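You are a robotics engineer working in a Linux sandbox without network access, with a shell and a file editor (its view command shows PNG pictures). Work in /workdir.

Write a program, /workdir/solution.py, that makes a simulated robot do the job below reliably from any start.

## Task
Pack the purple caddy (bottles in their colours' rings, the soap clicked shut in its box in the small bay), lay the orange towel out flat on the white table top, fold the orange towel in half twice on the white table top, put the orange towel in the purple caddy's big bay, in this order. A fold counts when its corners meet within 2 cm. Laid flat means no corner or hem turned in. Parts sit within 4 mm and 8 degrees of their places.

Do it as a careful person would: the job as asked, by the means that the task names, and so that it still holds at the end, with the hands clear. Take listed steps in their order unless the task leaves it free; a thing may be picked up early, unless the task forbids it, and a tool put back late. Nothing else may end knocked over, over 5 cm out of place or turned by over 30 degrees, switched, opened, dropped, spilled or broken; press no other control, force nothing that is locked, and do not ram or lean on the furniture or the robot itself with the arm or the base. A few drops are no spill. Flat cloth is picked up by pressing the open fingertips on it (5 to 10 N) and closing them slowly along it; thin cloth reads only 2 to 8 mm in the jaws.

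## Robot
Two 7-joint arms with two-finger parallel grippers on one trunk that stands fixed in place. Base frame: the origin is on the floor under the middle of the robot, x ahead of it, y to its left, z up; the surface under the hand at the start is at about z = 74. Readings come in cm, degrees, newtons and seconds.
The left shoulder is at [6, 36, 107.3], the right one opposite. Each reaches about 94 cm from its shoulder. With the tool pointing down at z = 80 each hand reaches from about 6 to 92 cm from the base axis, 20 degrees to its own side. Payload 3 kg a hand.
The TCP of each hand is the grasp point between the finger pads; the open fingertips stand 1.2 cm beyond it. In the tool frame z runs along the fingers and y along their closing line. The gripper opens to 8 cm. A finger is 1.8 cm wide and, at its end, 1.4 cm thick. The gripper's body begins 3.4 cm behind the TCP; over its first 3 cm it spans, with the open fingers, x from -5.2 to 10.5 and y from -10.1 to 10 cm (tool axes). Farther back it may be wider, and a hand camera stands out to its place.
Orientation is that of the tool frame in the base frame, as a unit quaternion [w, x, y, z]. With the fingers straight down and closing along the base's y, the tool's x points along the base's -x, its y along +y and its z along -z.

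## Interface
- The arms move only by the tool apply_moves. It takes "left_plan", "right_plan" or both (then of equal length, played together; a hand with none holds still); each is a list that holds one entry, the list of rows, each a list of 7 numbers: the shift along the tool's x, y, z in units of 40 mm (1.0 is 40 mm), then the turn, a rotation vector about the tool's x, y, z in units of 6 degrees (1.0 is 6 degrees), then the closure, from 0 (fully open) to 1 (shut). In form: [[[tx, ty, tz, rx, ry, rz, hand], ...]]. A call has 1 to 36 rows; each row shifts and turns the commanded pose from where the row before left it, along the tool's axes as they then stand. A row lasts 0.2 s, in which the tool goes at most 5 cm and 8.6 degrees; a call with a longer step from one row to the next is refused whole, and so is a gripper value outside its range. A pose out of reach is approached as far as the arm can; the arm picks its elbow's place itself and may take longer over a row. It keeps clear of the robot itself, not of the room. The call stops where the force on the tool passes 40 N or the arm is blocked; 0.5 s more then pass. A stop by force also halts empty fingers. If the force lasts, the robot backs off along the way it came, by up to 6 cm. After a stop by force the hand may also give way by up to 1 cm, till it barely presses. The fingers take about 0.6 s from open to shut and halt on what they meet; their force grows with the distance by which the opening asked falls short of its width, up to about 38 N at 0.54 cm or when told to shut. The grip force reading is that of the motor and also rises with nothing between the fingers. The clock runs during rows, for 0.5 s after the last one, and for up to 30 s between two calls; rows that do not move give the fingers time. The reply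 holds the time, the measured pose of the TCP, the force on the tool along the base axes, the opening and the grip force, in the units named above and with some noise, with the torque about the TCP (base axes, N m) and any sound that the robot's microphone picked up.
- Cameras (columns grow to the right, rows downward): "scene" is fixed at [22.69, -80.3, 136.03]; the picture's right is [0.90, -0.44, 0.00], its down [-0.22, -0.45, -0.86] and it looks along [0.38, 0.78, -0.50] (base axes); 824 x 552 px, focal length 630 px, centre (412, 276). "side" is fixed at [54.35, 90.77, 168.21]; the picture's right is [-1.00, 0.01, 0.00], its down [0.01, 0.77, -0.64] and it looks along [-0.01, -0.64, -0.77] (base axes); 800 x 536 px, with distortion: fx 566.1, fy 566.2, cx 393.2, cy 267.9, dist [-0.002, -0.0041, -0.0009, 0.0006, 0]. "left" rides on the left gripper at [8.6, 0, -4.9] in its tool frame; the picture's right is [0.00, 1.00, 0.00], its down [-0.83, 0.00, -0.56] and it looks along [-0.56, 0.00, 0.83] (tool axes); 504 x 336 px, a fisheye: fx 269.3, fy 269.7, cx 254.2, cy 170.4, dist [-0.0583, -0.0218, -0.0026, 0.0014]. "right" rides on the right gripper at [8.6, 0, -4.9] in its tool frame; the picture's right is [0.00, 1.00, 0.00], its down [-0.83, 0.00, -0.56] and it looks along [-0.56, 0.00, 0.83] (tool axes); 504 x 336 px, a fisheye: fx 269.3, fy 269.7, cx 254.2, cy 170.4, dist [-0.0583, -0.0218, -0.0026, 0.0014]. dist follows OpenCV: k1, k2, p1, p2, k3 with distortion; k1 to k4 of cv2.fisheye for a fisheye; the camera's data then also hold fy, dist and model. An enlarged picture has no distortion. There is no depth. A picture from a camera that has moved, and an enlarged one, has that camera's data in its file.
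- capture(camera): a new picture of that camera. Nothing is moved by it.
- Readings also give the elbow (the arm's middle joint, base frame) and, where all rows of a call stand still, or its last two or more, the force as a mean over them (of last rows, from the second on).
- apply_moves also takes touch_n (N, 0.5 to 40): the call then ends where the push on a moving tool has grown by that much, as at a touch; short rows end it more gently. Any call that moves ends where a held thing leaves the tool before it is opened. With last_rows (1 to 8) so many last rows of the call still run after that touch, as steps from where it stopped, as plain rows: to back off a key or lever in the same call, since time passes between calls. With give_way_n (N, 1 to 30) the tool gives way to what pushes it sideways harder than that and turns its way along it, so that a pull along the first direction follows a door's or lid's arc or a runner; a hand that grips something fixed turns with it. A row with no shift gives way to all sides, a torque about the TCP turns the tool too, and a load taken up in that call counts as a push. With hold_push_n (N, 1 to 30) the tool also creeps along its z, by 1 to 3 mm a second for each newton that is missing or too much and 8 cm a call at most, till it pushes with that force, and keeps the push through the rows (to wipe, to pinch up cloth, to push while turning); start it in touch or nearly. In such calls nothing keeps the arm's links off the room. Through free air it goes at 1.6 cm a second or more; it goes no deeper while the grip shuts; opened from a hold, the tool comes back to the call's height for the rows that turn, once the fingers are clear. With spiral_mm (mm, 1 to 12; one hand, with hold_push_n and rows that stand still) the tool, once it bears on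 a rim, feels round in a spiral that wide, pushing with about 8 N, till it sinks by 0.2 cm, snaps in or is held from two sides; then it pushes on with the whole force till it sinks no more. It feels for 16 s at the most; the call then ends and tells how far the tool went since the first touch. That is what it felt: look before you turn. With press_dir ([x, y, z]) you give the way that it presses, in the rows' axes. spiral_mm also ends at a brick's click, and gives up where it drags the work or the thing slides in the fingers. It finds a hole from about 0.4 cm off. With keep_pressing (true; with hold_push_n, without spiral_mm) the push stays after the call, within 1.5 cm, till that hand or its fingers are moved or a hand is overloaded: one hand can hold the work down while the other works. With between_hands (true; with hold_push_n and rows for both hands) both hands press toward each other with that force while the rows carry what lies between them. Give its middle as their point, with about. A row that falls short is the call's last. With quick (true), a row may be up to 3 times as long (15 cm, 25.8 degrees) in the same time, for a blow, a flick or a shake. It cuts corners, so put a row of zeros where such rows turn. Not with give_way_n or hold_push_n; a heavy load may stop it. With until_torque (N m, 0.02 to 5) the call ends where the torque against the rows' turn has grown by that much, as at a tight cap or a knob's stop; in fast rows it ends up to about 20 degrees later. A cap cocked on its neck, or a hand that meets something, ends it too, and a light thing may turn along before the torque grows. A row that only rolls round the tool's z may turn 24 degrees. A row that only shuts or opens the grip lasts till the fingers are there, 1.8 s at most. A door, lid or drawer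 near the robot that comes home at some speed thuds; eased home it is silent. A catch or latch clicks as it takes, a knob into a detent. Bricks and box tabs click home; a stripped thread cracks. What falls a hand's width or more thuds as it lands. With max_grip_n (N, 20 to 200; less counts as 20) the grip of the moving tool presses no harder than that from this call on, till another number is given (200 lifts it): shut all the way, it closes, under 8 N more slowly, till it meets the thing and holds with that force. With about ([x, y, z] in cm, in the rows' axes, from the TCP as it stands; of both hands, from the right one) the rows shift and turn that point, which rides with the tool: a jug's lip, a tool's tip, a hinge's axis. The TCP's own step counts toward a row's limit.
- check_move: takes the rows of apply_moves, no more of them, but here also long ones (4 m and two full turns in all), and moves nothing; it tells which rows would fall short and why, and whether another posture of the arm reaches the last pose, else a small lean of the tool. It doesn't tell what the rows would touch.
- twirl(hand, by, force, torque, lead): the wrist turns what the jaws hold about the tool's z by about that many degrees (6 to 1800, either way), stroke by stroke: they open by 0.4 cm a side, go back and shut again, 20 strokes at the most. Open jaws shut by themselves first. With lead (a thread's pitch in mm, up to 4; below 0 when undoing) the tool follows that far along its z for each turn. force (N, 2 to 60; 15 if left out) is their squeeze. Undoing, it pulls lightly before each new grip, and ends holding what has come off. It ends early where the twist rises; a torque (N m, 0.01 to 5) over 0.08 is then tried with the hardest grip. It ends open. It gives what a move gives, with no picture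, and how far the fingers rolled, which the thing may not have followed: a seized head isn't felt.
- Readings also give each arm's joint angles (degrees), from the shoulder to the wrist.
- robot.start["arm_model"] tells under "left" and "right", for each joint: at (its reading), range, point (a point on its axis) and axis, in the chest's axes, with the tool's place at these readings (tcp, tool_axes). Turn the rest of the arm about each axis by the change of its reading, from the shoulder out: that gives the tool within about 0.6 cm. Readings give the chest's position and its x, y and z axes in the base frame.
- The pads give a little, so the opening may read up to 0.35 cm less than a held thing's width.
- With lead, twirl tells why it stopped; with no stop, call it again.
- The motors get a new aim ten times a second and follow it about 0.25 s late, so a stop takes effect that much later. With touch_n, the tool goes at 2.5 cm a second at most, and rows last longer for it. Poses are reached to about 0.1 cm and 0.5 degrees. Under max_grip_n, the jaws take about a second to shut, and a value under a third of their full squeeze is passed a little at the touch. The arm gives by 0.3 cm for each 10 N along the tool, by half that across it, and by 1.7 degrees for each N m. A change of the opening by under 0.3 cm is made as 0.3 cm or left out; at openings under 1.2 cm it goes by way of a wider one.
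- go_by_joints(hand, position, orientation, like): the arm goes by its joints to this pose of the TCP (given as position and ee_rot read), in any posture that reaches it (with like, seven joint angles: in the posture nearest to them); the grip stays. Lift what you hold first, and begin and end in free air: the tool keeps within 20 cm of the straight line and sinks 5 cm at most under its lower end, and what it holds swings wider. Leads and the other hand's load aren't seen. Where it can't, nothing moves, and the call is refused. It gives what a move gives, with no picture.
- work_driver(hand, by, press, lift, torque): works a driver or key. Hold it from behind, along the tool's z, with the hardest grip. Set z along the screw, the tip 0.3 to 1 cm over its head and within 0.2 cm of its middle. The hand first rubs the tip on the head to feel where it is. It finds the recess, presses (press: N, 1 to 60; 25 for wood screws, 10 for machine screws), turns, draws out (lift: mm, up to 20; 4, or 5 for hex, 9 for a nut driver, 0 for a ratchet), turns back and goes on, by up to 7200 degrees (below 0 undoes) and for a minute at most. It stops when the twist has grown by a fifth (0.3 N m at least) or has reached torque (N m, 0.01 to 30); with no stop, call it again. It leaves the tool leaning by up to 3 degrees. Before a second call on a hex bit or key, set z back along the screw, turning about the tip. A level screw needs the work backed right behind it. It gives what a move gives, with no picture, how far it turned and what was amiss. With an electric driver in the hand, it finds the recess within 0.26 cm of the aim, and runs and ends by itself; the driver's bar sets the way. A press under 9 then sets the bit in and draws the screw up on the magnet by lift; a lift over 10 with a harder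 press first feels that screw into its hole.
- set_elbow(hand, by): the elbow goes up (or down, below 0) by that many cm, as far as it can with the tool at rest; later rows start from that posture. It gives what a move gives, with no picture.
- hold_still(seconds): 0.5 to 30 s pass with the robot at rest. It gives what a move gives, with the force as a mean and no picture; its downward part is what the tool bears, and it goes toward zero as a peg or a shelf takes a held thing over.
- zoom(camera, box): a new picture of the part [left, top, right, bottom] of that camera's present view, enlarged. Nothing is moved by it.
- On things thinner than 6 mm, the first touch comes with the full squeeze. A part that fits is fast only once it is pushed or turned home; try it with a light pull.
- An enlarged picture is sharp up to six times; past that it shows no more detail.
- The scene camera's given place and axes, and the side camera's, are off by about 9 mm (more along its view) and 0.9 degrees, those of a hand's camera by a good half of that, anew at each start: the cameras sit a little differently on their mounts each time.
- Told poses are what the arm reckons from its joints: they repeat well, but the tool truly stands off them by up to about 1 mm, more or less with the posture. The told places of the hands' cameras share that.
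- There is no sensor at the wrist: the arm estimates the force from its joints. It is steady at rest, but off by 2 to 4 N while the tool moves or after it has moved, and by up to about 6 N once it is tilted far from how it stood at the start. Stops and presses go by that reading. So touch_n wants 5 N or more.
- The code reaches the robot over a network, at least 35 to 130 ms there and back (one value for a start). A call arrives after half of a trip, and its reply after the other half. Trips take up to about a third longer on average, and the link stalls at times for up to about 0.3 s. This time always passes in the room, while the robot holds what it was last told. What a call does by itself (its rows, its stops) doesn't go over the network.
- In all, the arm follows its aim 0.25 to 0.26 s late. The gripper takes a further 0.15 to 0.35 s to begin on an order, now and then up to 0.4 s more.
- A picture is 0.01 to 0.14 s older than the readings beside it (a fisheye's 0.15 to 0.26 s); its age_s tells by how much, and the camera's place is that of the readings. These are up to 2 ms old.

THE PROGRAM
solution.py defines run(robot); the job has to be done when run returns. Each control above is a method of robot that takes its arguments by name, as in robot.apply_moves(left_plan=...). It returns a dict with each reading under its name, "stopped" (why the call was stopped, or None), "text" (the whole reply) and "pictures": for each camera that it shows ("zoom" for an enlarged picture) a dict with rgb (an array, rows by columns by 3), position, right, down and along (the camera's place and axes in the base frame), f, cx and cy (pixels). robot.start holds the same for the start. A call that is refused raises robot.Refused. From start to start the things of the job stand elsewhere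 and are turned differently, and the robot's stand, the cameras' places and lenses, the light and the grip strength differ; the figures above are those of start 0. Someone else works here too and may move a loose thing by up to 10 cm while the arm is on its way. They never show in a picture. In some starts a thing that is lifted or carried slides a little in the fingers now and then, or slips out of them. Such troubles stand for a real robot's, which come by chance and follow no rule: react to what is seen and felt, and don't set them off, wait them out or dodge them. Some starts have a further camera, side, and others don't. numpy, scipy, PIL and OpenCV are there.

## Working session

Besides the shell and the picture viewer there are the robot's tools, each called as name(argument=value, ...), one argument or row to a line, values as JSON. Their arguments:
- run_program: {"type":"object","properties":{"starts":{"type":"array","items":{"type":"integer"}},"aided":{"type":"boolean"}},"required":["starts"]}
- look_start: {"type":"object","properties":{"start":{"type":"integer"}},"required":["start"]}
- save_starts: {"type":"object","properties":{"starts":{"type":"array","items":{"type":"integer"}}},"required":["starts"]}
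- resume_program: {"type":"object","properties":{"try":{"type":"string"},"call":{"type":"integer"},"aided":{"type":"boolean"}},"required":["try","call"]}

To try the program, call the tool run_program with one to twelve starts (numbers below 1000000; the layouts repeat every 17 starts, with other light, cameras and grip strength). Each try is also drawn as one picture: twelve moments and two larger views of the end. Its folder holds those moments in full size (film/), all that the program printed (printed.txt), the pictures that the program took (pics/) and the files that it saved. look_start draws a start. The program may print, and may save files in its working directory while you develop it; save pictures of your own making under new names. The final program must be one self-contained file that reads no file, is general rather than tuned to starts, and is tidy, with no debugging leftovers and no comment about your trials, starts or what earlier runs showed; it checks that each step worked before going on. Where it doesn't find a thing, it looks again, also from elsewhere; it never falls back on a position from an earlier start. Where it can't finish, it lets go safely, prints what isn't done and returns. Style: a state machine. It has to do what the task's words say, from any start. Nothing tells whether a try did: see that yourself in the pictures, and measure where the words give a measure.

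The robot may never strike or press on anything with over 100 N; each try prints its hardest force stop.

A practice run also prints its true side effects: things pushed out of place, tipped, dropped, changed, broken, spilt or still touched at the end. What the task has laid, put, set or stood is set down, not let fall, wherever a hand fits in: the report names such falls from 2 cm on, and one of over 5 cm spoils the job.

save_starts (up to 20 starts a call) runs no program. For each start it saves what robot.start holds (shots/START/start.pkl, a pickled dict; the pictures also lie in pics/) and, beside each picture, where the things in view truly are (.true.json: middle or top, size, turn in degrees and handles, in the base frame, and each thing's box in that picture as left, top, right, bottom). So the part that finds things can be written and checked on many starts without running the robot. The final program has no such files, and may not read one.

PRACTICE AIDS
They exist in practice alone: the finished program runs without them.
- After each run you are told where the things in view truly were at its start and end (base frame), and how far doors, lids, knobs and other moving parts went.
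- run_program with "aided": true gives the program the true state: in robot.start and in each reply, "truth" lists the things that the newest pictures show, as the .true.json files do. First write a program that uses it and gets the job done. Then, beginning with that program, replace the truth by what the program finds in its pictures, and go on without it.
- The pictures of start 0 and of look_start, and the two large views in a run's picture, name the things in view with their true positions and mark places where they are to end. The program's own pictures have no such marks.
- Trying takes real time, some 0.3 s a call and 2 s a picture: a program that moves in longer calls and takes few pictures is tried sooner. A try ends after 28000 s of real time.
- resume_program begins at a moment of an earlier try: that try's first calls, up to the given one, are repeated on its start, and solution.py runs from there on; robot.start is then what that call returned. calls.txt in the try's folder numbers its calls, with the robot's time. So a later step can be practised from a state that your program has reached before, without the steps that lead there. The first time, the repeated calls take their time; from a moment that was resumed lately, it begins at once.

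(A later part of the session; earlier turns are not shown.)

run_program(
  starts=[94,95,96,97,98,99,100,101,102,104,105,210],
  aided=true,
)

```text
start 94: the program ran to its end; ended at 799 s after 407 calls; force stops 0; side effects: none; picture: runs/118_start94/film.png
truly, at the start (base frame, cm): soap box middle [54.0, 41.7, 75.8], turned 8.0 degrees; soap bar middle [71.9, 38.0, 75.7], turned -63.0 degrees; shampoo bottle middle [62.9, 40.0, 79.5], turned -51.0 degrees; rinse bottle middle [42.8, 39.5, 79.5], turned 130.0 degrees; soap box lid middle [52.5, 32.3, 75.3], turned -173.0 degrees; orange towel middle [63.8, 10.4, 76.4], its own corners [[56.8, 21.2, 75.2], [64.8, 10.8, 74.3], [73.7, -1.3, 74.3], [59.1, 17.3, 78.7]], 24% lying open; purple caddy's big bay top [61.4, -25.0, 74.5], turned -90.0 degrees; bath caddy middle [58.0, -25.0, 76.9], turned -90.0 degrees
truly, at the end (base frame, cm): soap box middle [41.8, -18.8, 76.3], turned -90.0 degrees; soap bar middle [41.8, -18.7, 77.4], turned -89.0 degrees; shampoo bottle middle [41.9, -26.8, 80.0], turned -109.0 degrees; rinse bottle middle [41.8, -33.0, 80.0], turned 78.0 degrees; soap box lid middle [41.9, -18.8, 79.0], turned 90.0 degrees; orange towel middle [63.8, -22.8, 75.8], its own corners [[73.1, -30.8, 75.8], [71.2, -31.5, 76.5], [73.2, -30.9, 74.9], [73.2, -29.9, 75.4]], 25% lying open; white table top top [68.5, 7.5, 74.0], turned -90.0 degrees; purple caddy's big bay top [61.6, -25.0, 74.5], turned -90.0 degrees; bath caddy middle [58.2, -25.0, 76.9], turned -90.0 degrees; floor fan vanes middle [68.8, 76.8, 99.0], turned to 0.0 degrees (shut 0.0, open 180.0)
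truly, parts that move: floor fan vanes turns from 0 (shut) to 180 (open) degrees: 0 at the start, 0 to 0 on the way, 0 at the end
The job is done.

start 95: the program ran to its end; ended at 1404 s after 662 calls; force stops 0; side effects: none; picture: runs/118_start95/film.png
truly, at the start (base frame, cm): soap box middle [36.3, 16.4, 75.8], turned 89.0 degrees; soap bar middle [48.9, 10.4, 75.7], turned -120.0 degrees; shampoo bottle middle [27.6, 19.6, 79.5], turned 165.0 degrees; rinse bottle middle [61.0, 9.2, 79.5], turned -73.0 degrees; soap box lid middle [33.1, 4.7, 75.3], turned -167.0 degrees; orange towel middle [50.8, -20.5, 76.6], its own corners [[43.9, -11.3, 74.8], [51.8, -19.5, 74.3], [60.9, -31.7, 74.3], [45.8, -13.0, 78.8]], 22% lying open; white table top top [58.5, -17.5, 74.0], turned -90.0 degrees; purple caddy's big bay top [51.4, -50.0, 74.5], turned -90.0 degrees; bath caddy middle [48.0, -50.0, 76.9], turned -90.0 degrees; floor fan vanes middle [58.8, 51.9, 99.0], turned to 0.0 degrees (shut 0.0, open 180.0)
truly, at the end (base frame, cm): soap box middle [34.3, -44.2, 76.3], turned -90.0 degrees; soap bar middle [34.3, -44.1, 77.4], turned 89.0 degrees; shampoo bottle middle [34.6, -51.8, 80.0], turned 161.0 degrees; rinse bottle middle [34.5, -58.0, 80.0], turned -150.0 degrees; soap box lid middle [34.3, -44.2, 78.9], turned 90.0 degrees; orange towel middle [53.5, -48.8, 76.2], its own corners [[52.9, -41.5, 74.8], [66.0, -53.7, 74.8], [65.9, -54.2, 75.4], [65.0, -54.8, 75.8]], 26% lying open; white table top top [58.5, -17.5, 74.0], turned -90.0 degrees; purple caddy's big bay top [54.3, -50.0, 74.5], turned -90.0 degrees; floor fan vanes middle [58.8, 51.9, 99.0], turned to 0.0 degrees (shut 0.0, open 180.0); bath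 caddy middle [50.9, -50.0, 76.9], turned -90.0 degrees
truly, parts that move: floor fan vanes turns from 0 (shut) to 180 (open) degrees: 0 at the start, 0 to 0 on the way, 0 at the end
FOLD: the towel's corners do not meet
The job is done.

start 96: the program ran to its end; ended at 1254 s after 599 calls; force stops 0; side effects: none; picture: runs/118_start96/film.png
truly, at the start (base frame, cm): soap box middle [37.4, 25.1, 75.8], turned 1.0 degrees; soap bar middle [49.8, 21.4, 75.7], turned -28.0 degrees; shampoo bottle middle [45.6, 28.5, 79.5], turned -105.0 degrees; rinse bottle middle [39.9, 19.0, 79.5], turned -89.0 degrees; soap box lid middle [66.1, 21.1, 75.3], turned -50.0 degrees; orange towel middle [46.2, 0.0, 76.4], its own corners [[42.3, 12.4, 74.3], [47.2, 0.3, 74.3], [52.8, -13.3, 74.3], [42.7, 7.7, 77.7]], 24% lying open; white table top top [63.5, -2.5, 74.0], turned -90.0 degrees; purple caddy's big bay top [56.4, -35.0, 74.5], turned -90.0 degrees; bath caddy middle [53.0, -35.0, 76.9], turned -90.0 degrees
truly, at the end (base frame, cm): soap box middle [36.6, -28.9, 76.3], turned 90.0 degrees; soap bar middle [36.5, -28.8, 77.4], turned 90.0 degrees; shampoo bottle middle [36.6, -36.9, 80.0], turned 50.0 degrees; rinse bottle middle [36.7, -43.1, 80.0], turned -160.0 degrees; soap box lid middle [36.6, -28.9, 78.9], turned 90.0 degrees; orange towel middle [58.5, -34.0, 75.9], its own corners [[70.0, -38.3, 76.5], [68.2, -39.1, 78.0], [69.4, -37.4, 74.9], [69.8, -37.4, 75.4]], 26% lying open; white table top top [63.5, -2.5, 74.0], turned -90.0 degrees; purple caddy's big bay top [56.5, -35.0, 74.5], turned -90.0 degrees; floor fan vanes middle [63.8, 66.9, 99.0], turned to 0.0 degrees (shut 0.0, open 180.0); bath caddy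 middle [53.1, -35.0, 76.9], turned -90.0 degrees
truly, parts that move: floor fan vanes turns from 0 (shut) to 180 (open) degrees: 0 at the start, 0 to 0 on the way, 0 at the end
PACK_BOTTLE: the right hand did not get to [ 41.4 -37.   92.1]: stopped in row 4 (right hand): the held thing left the tool; the commanded pose is now the measured one
PACK_BOTTLE: the right hand did not get to [ 41.4 -37.   92.1]: stopped in row 4 (right hand): the held thing left the tool; the commanded pose is now the measured one
SPREAD: the right hand has no hold of the towel
The job is done.

start 97: the program ran to its end; ended at 2128 s after 975 calls; force stops 0; side effects: none; picture: runs/118_start97/film.png
truly, at the start (base frame, cm): soap box middle [55.0, 32.8, 75.8], turned -12.0 degrees; soap bar middle [74.1, 29.1, 75.7], turned -34.0 degrees; shampoo bottle middle [45.6, 34.2, 79.5], turned -95.0 degrees; rinse bottle middle [47.4, 21.9, 79.5], turned -108.0 degrees; soap box lid middle [59.0, 24.0, 75.3], turned -169.0 degrees; orange towel middle [59.9, -3.5, 76.6], its own corners [[59.6, 9.9, 75.1], [61.3, -3.1, 74.3], [64.9, -17.7, 74.3], [52.3, -1.7, 76.3]], 23% lying open; white table top top [73.5, -2.5, 74.0], turned -90.0 degrees; purple caddy's big bay top [66.4, -35.0, 74.5], turned -90.0 degrees; bath caddy middle [63.0, -35.0, 76.9], turned -90.0 degrees; floor fan vanes middle [73.8, 66.8, 99.0], turned to 0.0 degrees (shut 0.0, open 180.0)
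truly, at the end (base frame, cm): soap box middle [46.5, -28.9, 76.3], turned -90.0 degrees; soap bar middle [46.8, -29.0, 77.4], turned -90.0 degrees; shampoo bottle middle [46.5, -36.8, 80.0], turned -126.0 degrees; rinse bottle middle [46.6, -43.1, 80.0], turned -174.0 degrees; soap box lid middle [46.5, -28.9, 79.0], turned 90.0 degrees; orange towel middle [67.9, -32.9, 76.3], its own corners [[77.5, -37.7, 74.8], [76.5, -39.0, 75.6], [77.6, -39.4, 77.9], [77.3, -40.3, 78.2]], 24% lying open; white table top top [73.5, -2.5, 74.0], turned -90.0 degrees; purple caddy's big bay top [66.4, -35.0, 74.5], turned -90.0 degrees; bath caddy middle [63.0, -35.0, 76.9], turned -90.0 degrees
truly, parts that move: floor fan vanes turns from 0 (shut) to 180 (open) degrees: 0 at the start, 0 to 0 on the way, 0 at the end
PACK_SOAP: the soap is not where it was
FOLD: the towel's corners do not meet
The job is done.

start 98: the program ran to its end; ended at 2354 s after 1122 calls; force stops 0; side effects: none; picture: runs/118_start98/film.png
truly, at the start (base frame, cm): soap box middle [60.3, 29.3, 75.8], turned 27.0 degrees; soap bar middle [72.9, 17.4, 75.7], turned -144.0 degrees; shampoo bottle middle [40.0, 30.7, 79.5], turned -102.0 degrees; rinse bottle middle [44.7, 22.3, 79.5], turned 45.0 degrees; soap box lid middle [54.5, 16.1, 75.3], turned 132.0 degrees; orange towel middle [58.6, -9.2, 76.5], its own corners [[49.3, -1.8, 74.8], [59.6, -7.9, 74.3], [71.0, -18.1, 74.3], [52.6, -3.4, 80.4]], 22% lying open; white table top top [68.5, -7.5, 74.0], turned -90.0 degrees; purple caddy's big bay top [61.4, -40.0, 74.5], turned -90.0 degrees; bath caddy middle [58.0, -40.0, 76.9], turned -90.0 degrees; floor fan vanes middle [68.8, 61.8, 99.0], turned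 to 0.0 degrees (shut 0.0, open 180.0)
truly, at the end (base frame, cm): soap box middle [41.6, -33.8, 76.3], turned -90.0 degrees; soap bar middle [41.6, -33.8, 77.4], turned -90.0 degrees; shampoo bottle middle [41.5, -41.9, 80.0], turned 179.0 degrees; rinse bottle middle [41.6, -48.0, 80.0], turned -27.0 degrees; soap box lid middle [41.6, -33.8, 78.9], turned 90.0 degrees; orange towel middle [50.0, -6.1, 75.3], its own corners [[45.0, -17.2, 75.5], [45.0, -16.3, 76.0], [43.8, -17.4, 74.3], [43.8, -17.3, 75.0]], 27% lying open; white table top top [68.5, -7.5, 74.0], turned -90.0 degrees; purple caddy's big bay top [61.4, -40.0, 74.5], turned -90.0 degrees; bath caddy middle [58.0, -40.0, 76.9], turned -90.0 degrees
truly, parts that move: floor fan vanes turns from 0 (shut) to 180 (open) degrees: 0 at the start, 0 to 0 on the way, 0 at the end
PACK_BOTTLE: the right hand did not get to [ 45.9 -45.5  92. ]: stopped in row 4 (right hand): the held thing left the tool; the commanded pose is now the measured one
FOLD: the towel's corners do not meet
FOLD: the towel's corners do not meet
Not done: putting it in the big bay.

start 99: the program ran to its end; ended at 1869 s after 928 calls; force stops 0; side effects: none; picture: runs/118_start99/film.png
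truly, at the start (base frame, cm): soap box middle [44.3, 39.3, 75.8], turned 15.0 degrees; soap bar middle [66.6, 24.2, 75.7], turned 148.0 degrees; shampoo bottle middle [34.3, 39.0, 79.5], turned 176.0 degrees; rinse bottle middle [39.4, 26.3, 79.5], turned -3.0 degrees; soap box lid middle [55.6, 29.5, 75.3], turned 165.0 degrees; orange towel middle [60.9, 5.6, 76.5], its own corners [[53.9, 16.6, 75.0], [61.7, 6.2, 74.4], [70.8, -6.1, 74.3], [56.6, 12.6, 78.8]], 23% lying open; purple caddy's big bay top [56.4, -30.0, 74.5], turned -90.0 degrees; bath caddy middle [53.0, -30.0, 76.9], turned -90.0 degrees
truly, at the end (base frame, cm): soap box middle [36.7, -23.5, 76.3], turned -90.0 degrees; soap bar middle [36.6, -23.5, 77.4], turned 90.0 degrees; shampoo bottle middle [36.4, -31.7, 80.0], turned -175.0 degrees; rinse bottle middle [36.3, -38.0, 80.0], turned -15.0 degrees; soap box lid middle [36.7, -23.5, 78.9], turned 90.0 degrees; orange towel middle [59.2, -28.3, 76.2], its own corners [[68.8, -34.4, 75.9], [68.8, -34.2, 77.4], [66.6, -34.5, 75.2], [67.3, -34.7, 74.8]], 24% lying open; white table top top [63.5, 2.5, 74.0], turned -90.0 degrees; purple caddy's big bay top [56.3, -30.0, 74.5], turned -90.0 degrees; floor fan vanes middle [63.8, 71.9, 99.0], turned to 0.0 degrees (shut 0.0, open 180.0); bath caddy middle [52.9, -29.9, 76.9], turned -90.0 degrees
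truly, parts that move: floor fan vanes turns from 0 (shut) to 180 (open) degrees: 0 at the start, 0 to 0 on the way, 0 at the end
PUT_LID_ON: the lid is not where it was
FOLD: the towel's corners do not meet
FOLD: the towel's corners do not meet
The job is done.

start 100: the program ran to its end; ended at 980 s after 490 calls; force stops 0; side effects: none; picture: runs/118_start100/film.png
truly, at the start (base frame, cm): soap box middle [51.3, 28.7, 75.8], turned -12.0 degrees; soap bar middle [67.0, 23.4, 75.7], turned 162.0 degrees; shampoo bottle middle [27.6, 28.4, 79.5], turned 68.0 degrees; rinse bottle middle [29.6, 18.4, 79.5], turned -133.0 degrees; soap box lid middle [57.6, 16.2, 75.3], turned -97.0 degrees; orange towel middle [46.7, -7.3, 76.3], its own corners [[46.5, 5.0, 75.7], [47.6, -6.4, 74.3], [49.7, -22.5, 75.0], [46.2, 2.1, 77.8]], 25% lying open; white table top top [58.5, -7.5, 74.0], turned -90.0 degrees; purple caddy's big bay top [51.4, -40.0, 74.5], turned -90.0 degrees; floor fan vanes middle [58.8, 61.8, 99.0], turned to 0.0 degrees (shut 0.0, open 180.0); bath caddy middle [48.0, -40.0, 76.9], turned -90.0 degrees
truly, at the end (base frame, cm): soap box middle [51.0, 28.8, 75.8], turned -13.0 degrees; soap bar middle [57.9, 25.7, 77.3], turned 167.0 degrees; shampoo bottle middle [31.6, -41.8, 80.0], turned 73.0 degrees; rinse bottle middle [31.5, -48.0, 80.0], turned -153.0 degrees; soap box lid middle [57.6, 16.2, 75.3], turned -97.0 degrees; orange towel middle [46.7, -7.3, 76.3], its own corners [[46.5, 5.0, 75.7], [47.6, -6.4, 74.3], [49.7, -22.5, 75.0], [46.2, 2.1, 77.8]], 25% lying open; white table top top [58.5, -7.5, 74.0], turned -90.0 degrees; purple caddy's big bay top [51.4, -40.0, 74.5], turned -90.0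 degrees; floor fan vanes middle [58.8, 61.8, 99.0], turned to 0.0 degrees (shut 0.0, open 180.0)
truly, parts that move: floor fan vanes turns from 0 (shut) to 180 (open) degrees: 0 at the start, 0 to 0 on the way, 0 at the end
PACK_SOAP: the left hand did not get to [54.2 28.1 82.6]: stopped in row 12 (left hand): the held thing left the tool; the commanded pose is now the measured one
PACK_SOAP: 'NoneType' object is not subscriptable
PACK_SOAP: 'NoneType' object is not subscriptable
PACK_SOAP: 'NoneType' object is not subscriptable
PACK_SOAP: 'NoneType' object is not subscriptable
PACK_SOAP: 'NoneType' object is not subscriptable
PACK_SOAP: 'NoneType' object is not subscriptable
PACK_SOAP: 'NoneType' object is not subscriptable
PACK_SOAP: 'NoneType' object is not subscriptable
PACK_SOAP: 'NoneType' object is not subscriptable
PACK_SOAP: 'NoneType' object is not subscriptable
PACK_SOAP: 'NoneType' object is not subscriptable
PACK_SOAP: 'NoneType' object is not subscriptable
PACK_SOAP: 'NoneType' object is not subscriptable
PACK_SOAP: 'NoneType' object is not subscriptable
Not done: packing the caddy, laying the towel flat, folding it twice, putting it in the big bay.

start 101: the program ran to its end; ended at 1374 s after 670 calls; force stops 0; side effects: none; picture: runs/118_start101/film.png
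truly, at the start (base frame, cm): soap box middle [52.9, 22.0, 75.8], turned 5.0 degrees; soap bar middle [67.2, 21.9, 75.7], turned 78.0 degrees; shampoo bottle middle [33.9, 31.6, 79.5], turned 27.0 degrees; rinse bottle middle [70.8, 32.1, 79.5], turned 55.0 degrees; soap box lid middle [41.2, 21.2, 75.3], turned -60.0 degrees; orange towel middle [47.7, -5.3, 76.5], its own corners [[39.4, 3.6, 75.8], [48.6, -4.2, 74.3], [58.6, -15.8, 74.3], [42.7, 1.5, 79.5]], 22% lying open; white table top top [63.5, -2.5, 74.0], turned -90.0 degrees; purple caddy's big bay top [56.4, -35.0, 74.5], turned -90.0 degrees; bath caddy middle [53.0, -35.0, 76.9], turned -90.0 degrees; floor fan vanes middle [63.8, 66.8, 99.0], turned to 0.0 degrees (shut 0.0, open 180.0)
truly, at the end (base frame, cm): soap box middle [36.8, -29.1, 76.3], turned 89.0 degrees; soap bar middle [36.6, -29.0, 77.4], turned -90.0 degrees; shampoo bottle middle [36.7, -37.0, 80.0], turned 6.0 degrees; rinse bottle middle [36.6, -43.3, 80.0], turned -62.0 degrees; soap box lid middle [36.8, -29.1, 78.9], turned 90.0 degrees; orange towel middle [57.2, -34.2, 75.9], its own corners [[67.5, -39.2, 76.0], [67.4, -40.2, 76.3], [65.4, -40.9, 75.9], [68.2, -39.0, 74.8]], 25% lying open; white table top top [63.5, -2.5, 74.0], turned -90.0 degrees; purple caddy's big bay top [56.6, -35.2, 74.5], turned -90.0 degrees; floor fan vanes middle [63.8, 66.8, 99.0], turned to 0.0 degrees (shut 0.0, open 180.0); bath caddy middle [53.2, -35.2, 76.9], turned -90.0 degrees
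truly, parts that move: floor fan vanes turns from 0 (shut) to 180 (open) degrees: 0 at the start, 0 to 0 on the way, 0 at the end
PACK_SOAP: the left hand did not get to [56.  22.1 82.6]: stopped in row 5 (left hand): the held thing left the tool; the commanded pose is now the measured one
SPREAD: the right hand has no hold of the towel
FOLD: the jaws read 1.73 cm round the towel's end
FOLD: the jaws read 1.67 cm round the towel's end
FOLD: the jaws read 1.70 cm round the towel's end
STOW: the jaws read 1.84 cm round the towel's end
STOW: the jaws read 1.73 cm round the towel's end
STOW: the jaws read 1.81 cm round the towel's end
STOW: the jaws read 1.81 cm round the towel's end
The job is done.

start 102: the program ran to its end; ended at 1281 s after 604 calls; force stops 0; side effects: none; picture: runs/118_start102/film.png
truly, at the start (base frame, cm): soap box middle [48.9, 44.8, 75.8], turned 101.0 degrees; soap bar middle [59.1, 49.7, 75.7], turned 12.0 degrees; shampoo bottle middle [39.5, 53.9, 79.5], turned -143.0 degrees; rinse bottle middle [40.3, 32.2, 79.5], turned 154.0 degrees; soap box lid middle [60.2, 36.6, 75.3], turned 179.0 degrees; orange towel middle [62.9, 10.8, 76.5], its own corners [[58.4, 23.5, 75.6], [63.6, 11.7, 74.3], [70.8, -1.9, 74.3], [59.1, 18.1, 79.2]], 24% lying open; white table top top [68.5, 12.5, 74.0], turned -90.0 degrees; purple caddy's big bay top [61.4, -20.0, 74.5], turned -90.0 degrees; bath caddy middle [58.0, -20.0, 76.9], turned -90.0 degrees
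truly, at the end (base frame, cm): soap box middle [42.0, -13.7, 76.3], turned 89.0 degrees; soap bar middle [42.0, -13.5, 77.4], turned -91.0 degrees; shampoo bottle middle [42.0, -21.5, 80.0], turned 35.0 degrees; rinse bottle middle [41.9, -27.7, 80.0], turned 100.0 degrees; soap box lid middle [42.0, -13.7, 78.9], turned 89.0 degrees; orange towel middle [62.5, -18.5, 75.8], its own corners [[72.9, -25.3, 75.5], [72.5, -25.2, 76.2], [72.2, -25.8, 74.8], [73.4, -23.7, 75.3]], 26% lying open; white table top top [68.5, 12.5, 74.0], turned -90.0 degrees; purple caddy's big bay top [61.8, -19.9, 74.5], turned -90.0 degrees; bath caddy middle [58.4, -19.9, 76.9], turned -90.0 degrees; floor fan vanes middle [68.8, 81.8, 99.0], turned to 0.0 degrees (shut 0.0, open 180.0)
truly, parts that move: floor fan vanes turns from 0 (shut) to 180 (open) degrees: 0 at the start, 0 to 0 on the way, 0 at the end
SPREAD: the right hand has no hold of the towel
The job is done.

start 104: the program ran to its end; ended at 980 s after 463 calls; force stops 0; side effects: none; picture: runs/118_start104/film.png
truly, at the start (base frame, cm): soap box middle [51.4, 34.9, 75.8], turned -12.0 degrees; soap bar middle [73.1, 25.6, 75.7], turned -133.0 degrees; shampoo bottle middle [43.6, 25.5, 79.5], turned 110.0 degrees; rinse bottle middle [31.4, 27.0, 79.5], turned 14.0 degrees; soap box lid middle [62.9, 23.7, 75.3], turned -96.0 degrees; orange towel middle [56.9, 0.7, 76.5], its own corners [[52.0, 12.7, 74.8], [57.7, 1.5, 74.3], [64.4, -11.9, 74.3], [52.9, 8.1, 78.4]], 23% lying open; white table top top [63.5, -2.5, 74.0], turned -90.0 degrees; purple caddy's big bay top [56.4, -35.0, 74.5], turned -90.0 degrees; bath caddy middle [53.0, -35.0, 76.9], turned -90.0 degrees
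truly, at the end (base frame, cm): soap box middle [36.4, -28.8, 76.3], turned -90.0 degrees; soap bar middle [36.4, -28.8, 77.4], turned -90.0 degrees; shampoo bottle middle [36.4, -36.8, 80.0], turned 93.0 degrees; rinse bottle middle [36.6, -43.1, 80.0], turned -30.0 degrees; soap box lid middle [36.4, -28.8, 78.9], turned -90.0 degrees; orange towel middle [56.9, -33.8, 75.8], its own corners [[68.1, -39.0, 75.7], [67.9, -39.1, 76.8], [67.5, -37.9, 74.8], [68.0, -38.1, 75.3]], 25% lying open; white table top top [63.5, -2.5, 74.0], turned -90.0 degrees; purple caddy's big bay top [56.4, -35.0, 74.5], turned -90.0 degrees; floor fan vanes middle [63.8, 66.8, 99.0], turned to 0.0 degrees (shut 0.0, open 180.0); bath caddy middle [53.0, -35.0, 76.9], turned -90.0 degrees
truly, parts that move: floor fan vanes turns from 0 (shut) to 180 (open) degrees: 0 at the start, 0 to 0 on the way, 0 at the end
PACK_BOTTLE: the right hand did not get to [ 41.4 -37.1  89.4]: stopped in row 4 (right hand): the held thing left the tool; the commanded pose is now the measured one
STOW: the jaws read 1.75 cm round the towel's end
The job is done.

start 105: the program ran to its end; ended at 1089 s after 525 calls; force stops 0; side effects: none; picture: runs/118_start105/film.png
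truly, at the start (base frame, cm): soap box middle [73.4, 23.1, 75.8], turned -35.0 degrees; soap bar middle [58.6, 8.7, 75.7], turned -72.0 degrees; shampoo bottle middle [54.7, 26.7, 79.5], turned -96.0 degrees; rinse bottle middle [56.0, 16.6, 79.5], turned 175.0 degrees; soap box lid middle [85.7, 10.7, 75.3], turned 31.0 degrees; orange towel middle [78.3, -13.1, 76.5], its own corners [[72.3, -1.7, 76.2], [79.3, -12.3, 74.3], [87.0, -24.9, 74.3], [73.7, -5.2, 78.3]], 23% lying open; white table top top [83.5, -12.5, 74.0], turned -90.0 degrees; purple caddy's big bay top [76.4, -45.0, 74.5], turned -90.0 degrees; bath caddy middle [73.0, -45.0, 76.9], turned -90.0 degrees
truly, at the end (base frame, cm): soap box middle [56.5, -38.9, 76.3], turned 90.0 degrees; soap bar middle [56.6, -39.1, 77.4], turned 90.0 degrees; shampoo bottle middle [56.7, -46.9, 80.0], turned -156.0 degrees; rinse bottle middle [56.5, -53.2, 80.0], turned 115.0 degrees; soap box lid middle [56.5, -38.9, 78.9], turned -90.0 degrees; orange towel middle [77.6, -44.0, 75.7], its own corners [[88.1, -49.7, 74.8], [89.3, -49.4, 75.4], [88.4, -50.2, 76.0], [88.2, -50.3, 76.7]], 26% lying open; white table top top [83.5, -12.5, 74.0], turned -90.0 degrees; purple caddy's big bay top [76.4, -45.0, 74.5], turned -90.0 degrees; bath caddy middle [73.0, -45.0, 76.9], turned -90.0 degrees
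truly, parts that move: floor fan vanes turns from 0 (shut) to 180 (open) degrees: 0 at the start, 0 to 0 on the way, 0 at the end
PUT_LID_ON: the left hand did not get to [57.1 -1.5 80. ]: stopped in row 4 (left hand): the held thing left the tool; the commanded pose is now the measured one
PUT_LID_ON: the left hand did not get to [57.1 -1.5 80. ]: stopped in row 13 (left hand): the held thing left the tool; the commanded pose is now the measured one
STOW: the jaws read 1.72 cm round the towel's end
The job is done.

start 210: the program ran to its end; ended at 800 s after 394 calls; force stops 0; side effects: none; picture: runs/118_start210/film.png
truly, at the start (base frame, cm): soap box middle [67.6, 23.7, 75.8], turned -76.0 degrees; soap bar middle [82.2, 33.5, 75.7], turned -1.0 degrees; shampoo bottle middle [75.3, 25.9, 79.5], turned 147.0 degrees; rinse bottle middle [52.7, 39.6, 79.5], turned -130.0 degrees; soap box lid middle [58.0, 23.7, 75.3], turned -180.0 degrees; orange towel middle [62.5, 0.9, 76.4], its own corners [[56.3, 12.2, 75.8], [63.2, 1.4, 74.3], [71.8, -10.8, 74.4], [57.4, 8.7, 78.6]], 24% lying open; white table top top [78.5, 2.5, 74.0], turned -90.0 degrees; purple caddy's big bay top [71.4, -30.0, 74.5], turned -90.0 degrees; bath caddy middle [68.0, -30.0, 76.9], turned -90.0 degrees
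truly, at the end (base frame, cm): soap box middle [51.9, -23.5, 76.3], turned -90.0 degrees; soap bar middle [51.9, -23.5, 77.4], turned -90.0 degrees; shampoo bottle middle [52.0, -31.8, 80.0], turned 135.0 degrees; rinse bottle middle [51.8, -38.1, 80.0], turned 151.0 degrees; soap box lid middle [51.9, -23.5, 78.9], turned 90.0 degrees; orange towel middle [71.8, -28.3, 76.3], its own corners [[83.0, -33.4, 75.0], [83.4, -34.6, 76.9], [73.3, -34.3, 74.8], [83.1, -31.0, 74.8]], 24% lying open; white table top top [78.5, 2.5, 74.0], turned -90.0 degrees; purple caddy's big bay top [71.7, -30.0, 74.5], turned -90.0 degrees; bath caddy middle [68.3, -29.9, 76.9], turned -90.0 degrees
truly, parts that move: floor fan vanes turns from 0 (shut) to 180 (open) degrees: 0 at the start, 0 to 0 on the way, 0 at the end
The job is done.
```

```bash
cd /workdir && cat f2.py && python3 f2.py 118; grep -h "hangs down" runs/118_*/log.txt; grep -A12 "Traceback" runs/118_start100/log.txt | head -40
```

```text
"""fold 2 and stow statistics from aided logs: f2.py RUN..."""
import sys,re,glob,numpy as np,itertools
arr=lambda l: np.array(eval(re.search(r'(\[\[.*\]\])',l)[1]))
F=[];S=[]
for d in [d for r in sys.argv[1:] for d in sorted(glob.glob(f'runs/{r}_start*'))]:
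    state=None;cur=None
    for l in open(d+'/log.txt'):
        l=l[7:].strip()
        if l.startswith('STATE'):
            state=l.split()[1]
            if state in('FOLD','STOW'): cur={'d':d[5:],'ends':[]}; (F if state=='FOLD' else S).append(cur)
        if state=='CHECK_BAY' and l.startswith('TRUE stowed'): cur['final']=arr(l)
        if state not in('FOLD','STOW'): continue
        if l.startswith('end '): cur['ends'].append(eval(re.findall(r'\[.*?\]',l)[1])+[l.endswith('True')] if 'None' not in l else None)
        if l.startswith('pressed ['): cur['tcp']=np.array([float(x) for x in re.search(r'\[(.*?)\]',l)[1].split()])
        if l.startswith('NOW before'): cur['before']=arr(l)
        if l.startswith('pinched'): cur['w']=re.findall(r' w(\S+)',l)[0]
        if l.startswith('turned over') or l.startswith('in the bay'): cur['land']=np.array(eval(re.search(r'\[.*?\]',l)[0])); cur['w2']=re.findall(r' w(\S+)',l)[0]
        if l.startswith('NOW swept'): cur['after']=arr(l)
        if l.startswith('short'): cur['short']=l.split()[1]
sp=lambda c:max(np.linalg.norm(a[:2]-b[:2]) for a,b in itertools.combinations(c,2))
print('fold 2: D from bottom, top corner; sight error; jaws; landing of (was top, was bottom); short; spread')
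for c in sorted([c for c in F if 'before' in c],key=lambda c:c['before'][:,1].max()-c['tcp'][1]):
    b=c['before']; k=np.argsort(b[:,1])[2:]; k=k[np.argsort(b[k,2])]; face=c['tcp'][1]-4.0
    s='%-12s D %.2f %.2f  err %.2f %s w %-4s'%(c['d'],b[k[0],1]-face,b[k[1],1]-face,c['ends'][1][1]-b[k[1],1],'B' if c['ends'][1][2] else '-',c['w'])
    if 'after' in c: s+=' %-4s lands %.1f %.1f short %s spread %.1f'%(c['w2'],c['land'][1]-c['after'][k[1],1],c['land'][1]-c['after'][k[0],1],c.get('short'),sp(c['after']))
    print(s)
print('stow: D from each layer (bottom up); sight error of top; jaws; final spread')
for c in sorted([c for c in S if 'before' in c],key=lambda c:c['tcp'][1]-c['before'][np.argmin(c['before'][:,2]),1]):
    b=c['before']; k=np.argsort(b[:,2]); face=c['tcp'][1]+4.0
    s='%-12s D %s err %.2f %s w %-4s was %.1f'%(c['d'],np.round(face-b[k,1],1),b[k[3],1]-c['ends'][0][1],'B' if c['ends'][0][2] else '-',c['w'],sp(b))
    if 'final' in c: s+=' %-4s spread %.1f %s'%(c['w2'],sp(c['final']),np.round(c['final'][k[1:],:2]-c['final'][k[0],:2],1).tolist())
    print(s)
fold 2: D from bottom, top corner; sight error; jaws; landing of (was top, was bottom); short; spread
118_start101 D 5.22 4.62  err 1.01 B w 1.7 
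118_start101 D 5.28 4.78  err 0.59 B w 0.81 0.84 lands 7.5 7.1 short 0.16 spread 0.4
118_start101 D 5.65 5.05  err 0.91 B w 1.67
118_start99  D 6.52 5.82  err 0.49 B w 0.9  0.9  lands 7.5 6.7 short 0.91 spread 1.0
118_start104 D 6.69 6.19  err 0.22 B w 1.56 1.22 lands 7.1 6.2 short 0.95 spread 1.5
118_start94  D 6.69 5.99  err 0.53 B w 0.93 0.9  lands 7.1 6.4 short 0.9 spread 1.0
118_start98  D 6.70 6.10  err 0.38 B w 0.97 0.94 lands 7.4 6.5 short 0.89 spread 1.6
118_start99  D 6.74 6.04  err 0.37 B w 0.87 0.83 lands 6.7 4.9 short 2.1 spread 2.2
118_start97  D 6.86 6.26  err 0.20 B w 0.87 0.84 lands 6.4 4.6 short 2.68 spread 2.2
118_start97  D 6.86 6.16  err 0.30 - w 0.87 0.87 lands 7.3 6.8 short 0.88 spread 0.5
118_start101 D 6.87 5.97  err 0.54 B w 1.73
118_start99  D 6.89 5.99  err 0.42 B w 0.87 0.84 lands 6.7 4.8 short 2.49 spread 2.4
118_start210 D 6.91 6.01  err 0.48 B w 0.84 0.84 lands 6.9 6.3 short 0.92 spread 1.0
118_start95  D 6.91 5.91  err 0.39 - w 0.92 0.88 lands 7.3 6.6 short 1.01 spread 0.9
118_start96  D 6.94 6.04  err 0.52 B w 0.95 0.89 lands 7.1 5.8 short 1.3 spread 1.5
118_start98  D 6.95 6.15  err 0.42 - w 0.81 0.81 lands 6.2 4.6 short 2.5 spread 2.3
118_start102 D 7.01 5.91  err 0.40 B w 0.84 0.84 lands 7.2 6.5 short 0.96 spread 1.1
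118_start95  D 7.09 6.19  err 0.24 B w 0.88 0.86 lands 6.7 5.0 short 2.34 spread 2.3
118_start98  D 7.14 6.04  err 0.51 B w 0.87 0.83 lands 6.3 5.2 short 2.1 spread 1.9
118_start105 D 7.19 6.29  err 0.34 - w 1.25 1.25 lands 6.7 6.2 short 0.87 spread 0.7
stow: D from each layer (bottom up); sight error of top; jaws; final spread
118_start101 D [2.8 2.3 5.4 5.1] err 1.70 B w 1.81 was 3.1
118_start101 D [3.1 2.6 5.4 5. ] err 1.83 B w 1.46 was 2.9 1.19 spread 3.4 [[-2.8, -1.9], [-0.7, -0.2], [-0.8, -1.2]]
118_start104 D [3.2 7.1 6.9 5.9] err 0.65 B w 1.58 was 3.9 1.39 spread 1.3 [[0.5, -0.2], [0.6, -1.1], [0.4, -1.2]]
118_start101 D [3.5 2.7 5.8 5.6] err 1.48 B w 1.81 was 3.2
118_start101 D [3.7 5.7 3.4 5.9] err 1.76 B w 1.73 was 2.5
118_start105 D [5.1 6.1 5.8 5.4] err 0.51 - w 1.38 was 2.0 1.2  spread 1.4 [[1.2, 0.3], [0.3, -0.5], [0.1, -0.6]]
118_start105 D [6.8 7.  6.9 6.3] err -0.01 - w 1.72 was 0.8
118_start102 D [6.9 7.5 7.2 6.4] err 0.50 B w 1.29 was 1.1 1.06 spread 2.4 [[1.2, 2.1], [0.7, 0.5], [0.3, 0.6]]
118_start94  D [7.  7.  6.8 6.2] err 0.17 B w 1.5  was 0.9 1.35 spread 2.6 [[0.0, 1.0], [-0.1, 0.1], [-2.0, -0.6]]
118_start96  D [7.1 7.3 7.1 5.8] err 0.17 B w 1.51 was 1.5 1.4  spread 2.3 [[0.4, 0.0], [0.6, -0.9], [-1.2, -1.7]]
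118_start97  D [7.1 7.1 7.2 6.6] err -0.05 - w 1.33 was 0.7 1.18 spread 2.6 [[-1.0, -1.3], [0.1, -1.7], [-0.2, -2.6]]
118_start95  D [7.5 7.6 7.4 6.6] err 0.03 - w 1.32 was 1.0 1.14 spread 18.2 [[13.1, -12.2], [13.0, -12.7], [12.1, -13.3]]
118_start99  D [7.6 7.8 7.6 6.7] err 0.23 B w 1.53 was 1.1 1.34 spread 2.2 [[0.7, -0.2], [2.2, 0.1], [2.2, 0.3]]
118_start210 D [7.8 7.7 7.5 6.9] err -0.02 B w 1.45 was 0.9 0.99 spread 10.3 [[9.8, 3.3], [9.7, 0.9], [10.1, -0.3]]
118_start104 D [7.8 7.9 7.5 6.5] err 0.15 B w 1.75 was 1.5
118_start101 D [7.9 8.1 8.2 7.8] err 0.39 B w 1.84 was 0.4
[1846]    hangs down to 10.4 0.68
[1831]    hangs down to 11.8 0.72
[1384]    hangs down to 10.2 0.72
[1420]    hangs down to 12.8 0.44
[ 976]    hangs down to 9.6 0.69
[1105]    hangs down to 12.2 0.7
[2154]    hangs down to 12.0 0.54
[1876]    hangs down to 14.0 0.72
[3466]    hangs down to 12.8 0.68
[2734]    hangs down to 11.2 0.77
[ 174] SETBACK Traceback (most recent call last):
  File "solution.py", line 2362, in run
    state = getattr(self, state.name.lower())()
  File "solution.py", line 2394, in pack_soap
    self.packing.soap()
    ~~~~~~~~~~~~~~~~~^^
  File "solution.py", line 1461, in soap
    hand, pose = self.fetch(SOAP.name)
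                 ~~~~~~~~~~^^^^^^^^^^^
  File "solution.py", line 1383, in fetch
    plan = hands.take(name, self.plan_for)
  File "solution.py", line 1051, in take
    plan = plan_for(thing)
--
[ 208] SETBACK Traceback (most recent call last):
  File "solution.py", line 2362, in run
    state = getattr(self, state.name.lower())()
  File "solution.py", line 2394, in pack_soap
    self.packing.soap()
    ~~~~~~~~~~~~~~~~~^^
  File "solution.py", line 1461, in soap
    hand, pose = self.fetch(SOAP.name)
                 ~~~~~~~~~~^^^^^^^^^^^
  File "solution.py", line 1383, in fetch
    plan = hands.take(name, self.plan_for)
  File "solution.py", line 1051, in take
    plan = plan_for(thing)
--
[ 242] SETBACK Traceback (most recent call last):
  File "solution.py", line 2362, in run
    state = getattr(self, state.name.lower())()
  File "solution.py", line 2394, in pack_soap
    self.packing.soap()
    ~~~~~~~~~~~~~~~~~^^
  File "solution.py", line 1461, in soap
    hand, pose = self.fetch(SOAP.name)
                 ~~~~~~~~~~^^^^^^^^^^^
  File "solution.py", line 1383, in fetch
    plan = hands.take(name, self.plan_for)
  File "solution.py", line 1051, in take
```

```bash
cd /workdir && cat fq.py
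```

```text
import sys,re,numpy as np,itertools
def spread(c): 
    c=np.array(c); return max(np.linalg.norm(a[:2]-b[:2]) for a,b in itertools.combinations(c,2)), max(np.linalg.norm(a-b) for a,b in itertools.combinations(c,2))
for s in sys.argv[2:]:
    print('==',s); state=None; seen=False
    for l in open(f'runs/{sys.argv[1]}_start{s}/log.txt'):
        l=l[7:].strip()
        if l.startswith('STATE'):
            if l.split()[1]!='JUDGE_TOWEL': state=l.split()[1]
            seen=False
        if state in('FOLD','STOW') and l.startswith('pinched'): print('   ',state,'jaws',re.findall(r' w(\S+)',l),end='')
        if state=='FOLD' and l.startswith('cloth') and not seen and 'TRUE' in l:
            m=re.search(r'share (\S+).*sides (\[.*?\]).*TRUE \[.*?(\[\[.*\]\])\]',l)
            if not m: print(l); continue
            seen=True; c=np.array(eval(m[3]))
            if float(m[1])>0.38:
                o=c[np.argsort(c[:,1])]; r,lf=o[:2],o[2:]
                d=[p[np.argmax(p[:,2])]-p[np.argmin(p[:,2])] for p in (lf,r)]
                print(' strip',m[2],'top-bottom L',np.round(d[0],1),'%.1f'%np.linalg.norm(d[0]),'R',np.round(d[1],1),'%.1f'%np.linalg.norm(d[1]))
            else:
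                o=c[np.argsort(c[:,2])]
                print(' packet',m[2],'%.2f %.2f'%spread(c),np.round(o[1:]-o[0],1).tolist())
        if l.startswith('TRUE stowed'):
            c=np.array(eval(re.search(r'(\[\[.*\]\])',l)[1])); o=c[np.argsort(c[:,2])]
            print(' stowed %.2f %.2f'%spread(c),np.round(o[1:]-o[0],1).tolist())
        if l.startswith('stowed'): print(' ',l[l.index(']]')+2:],end='')
```

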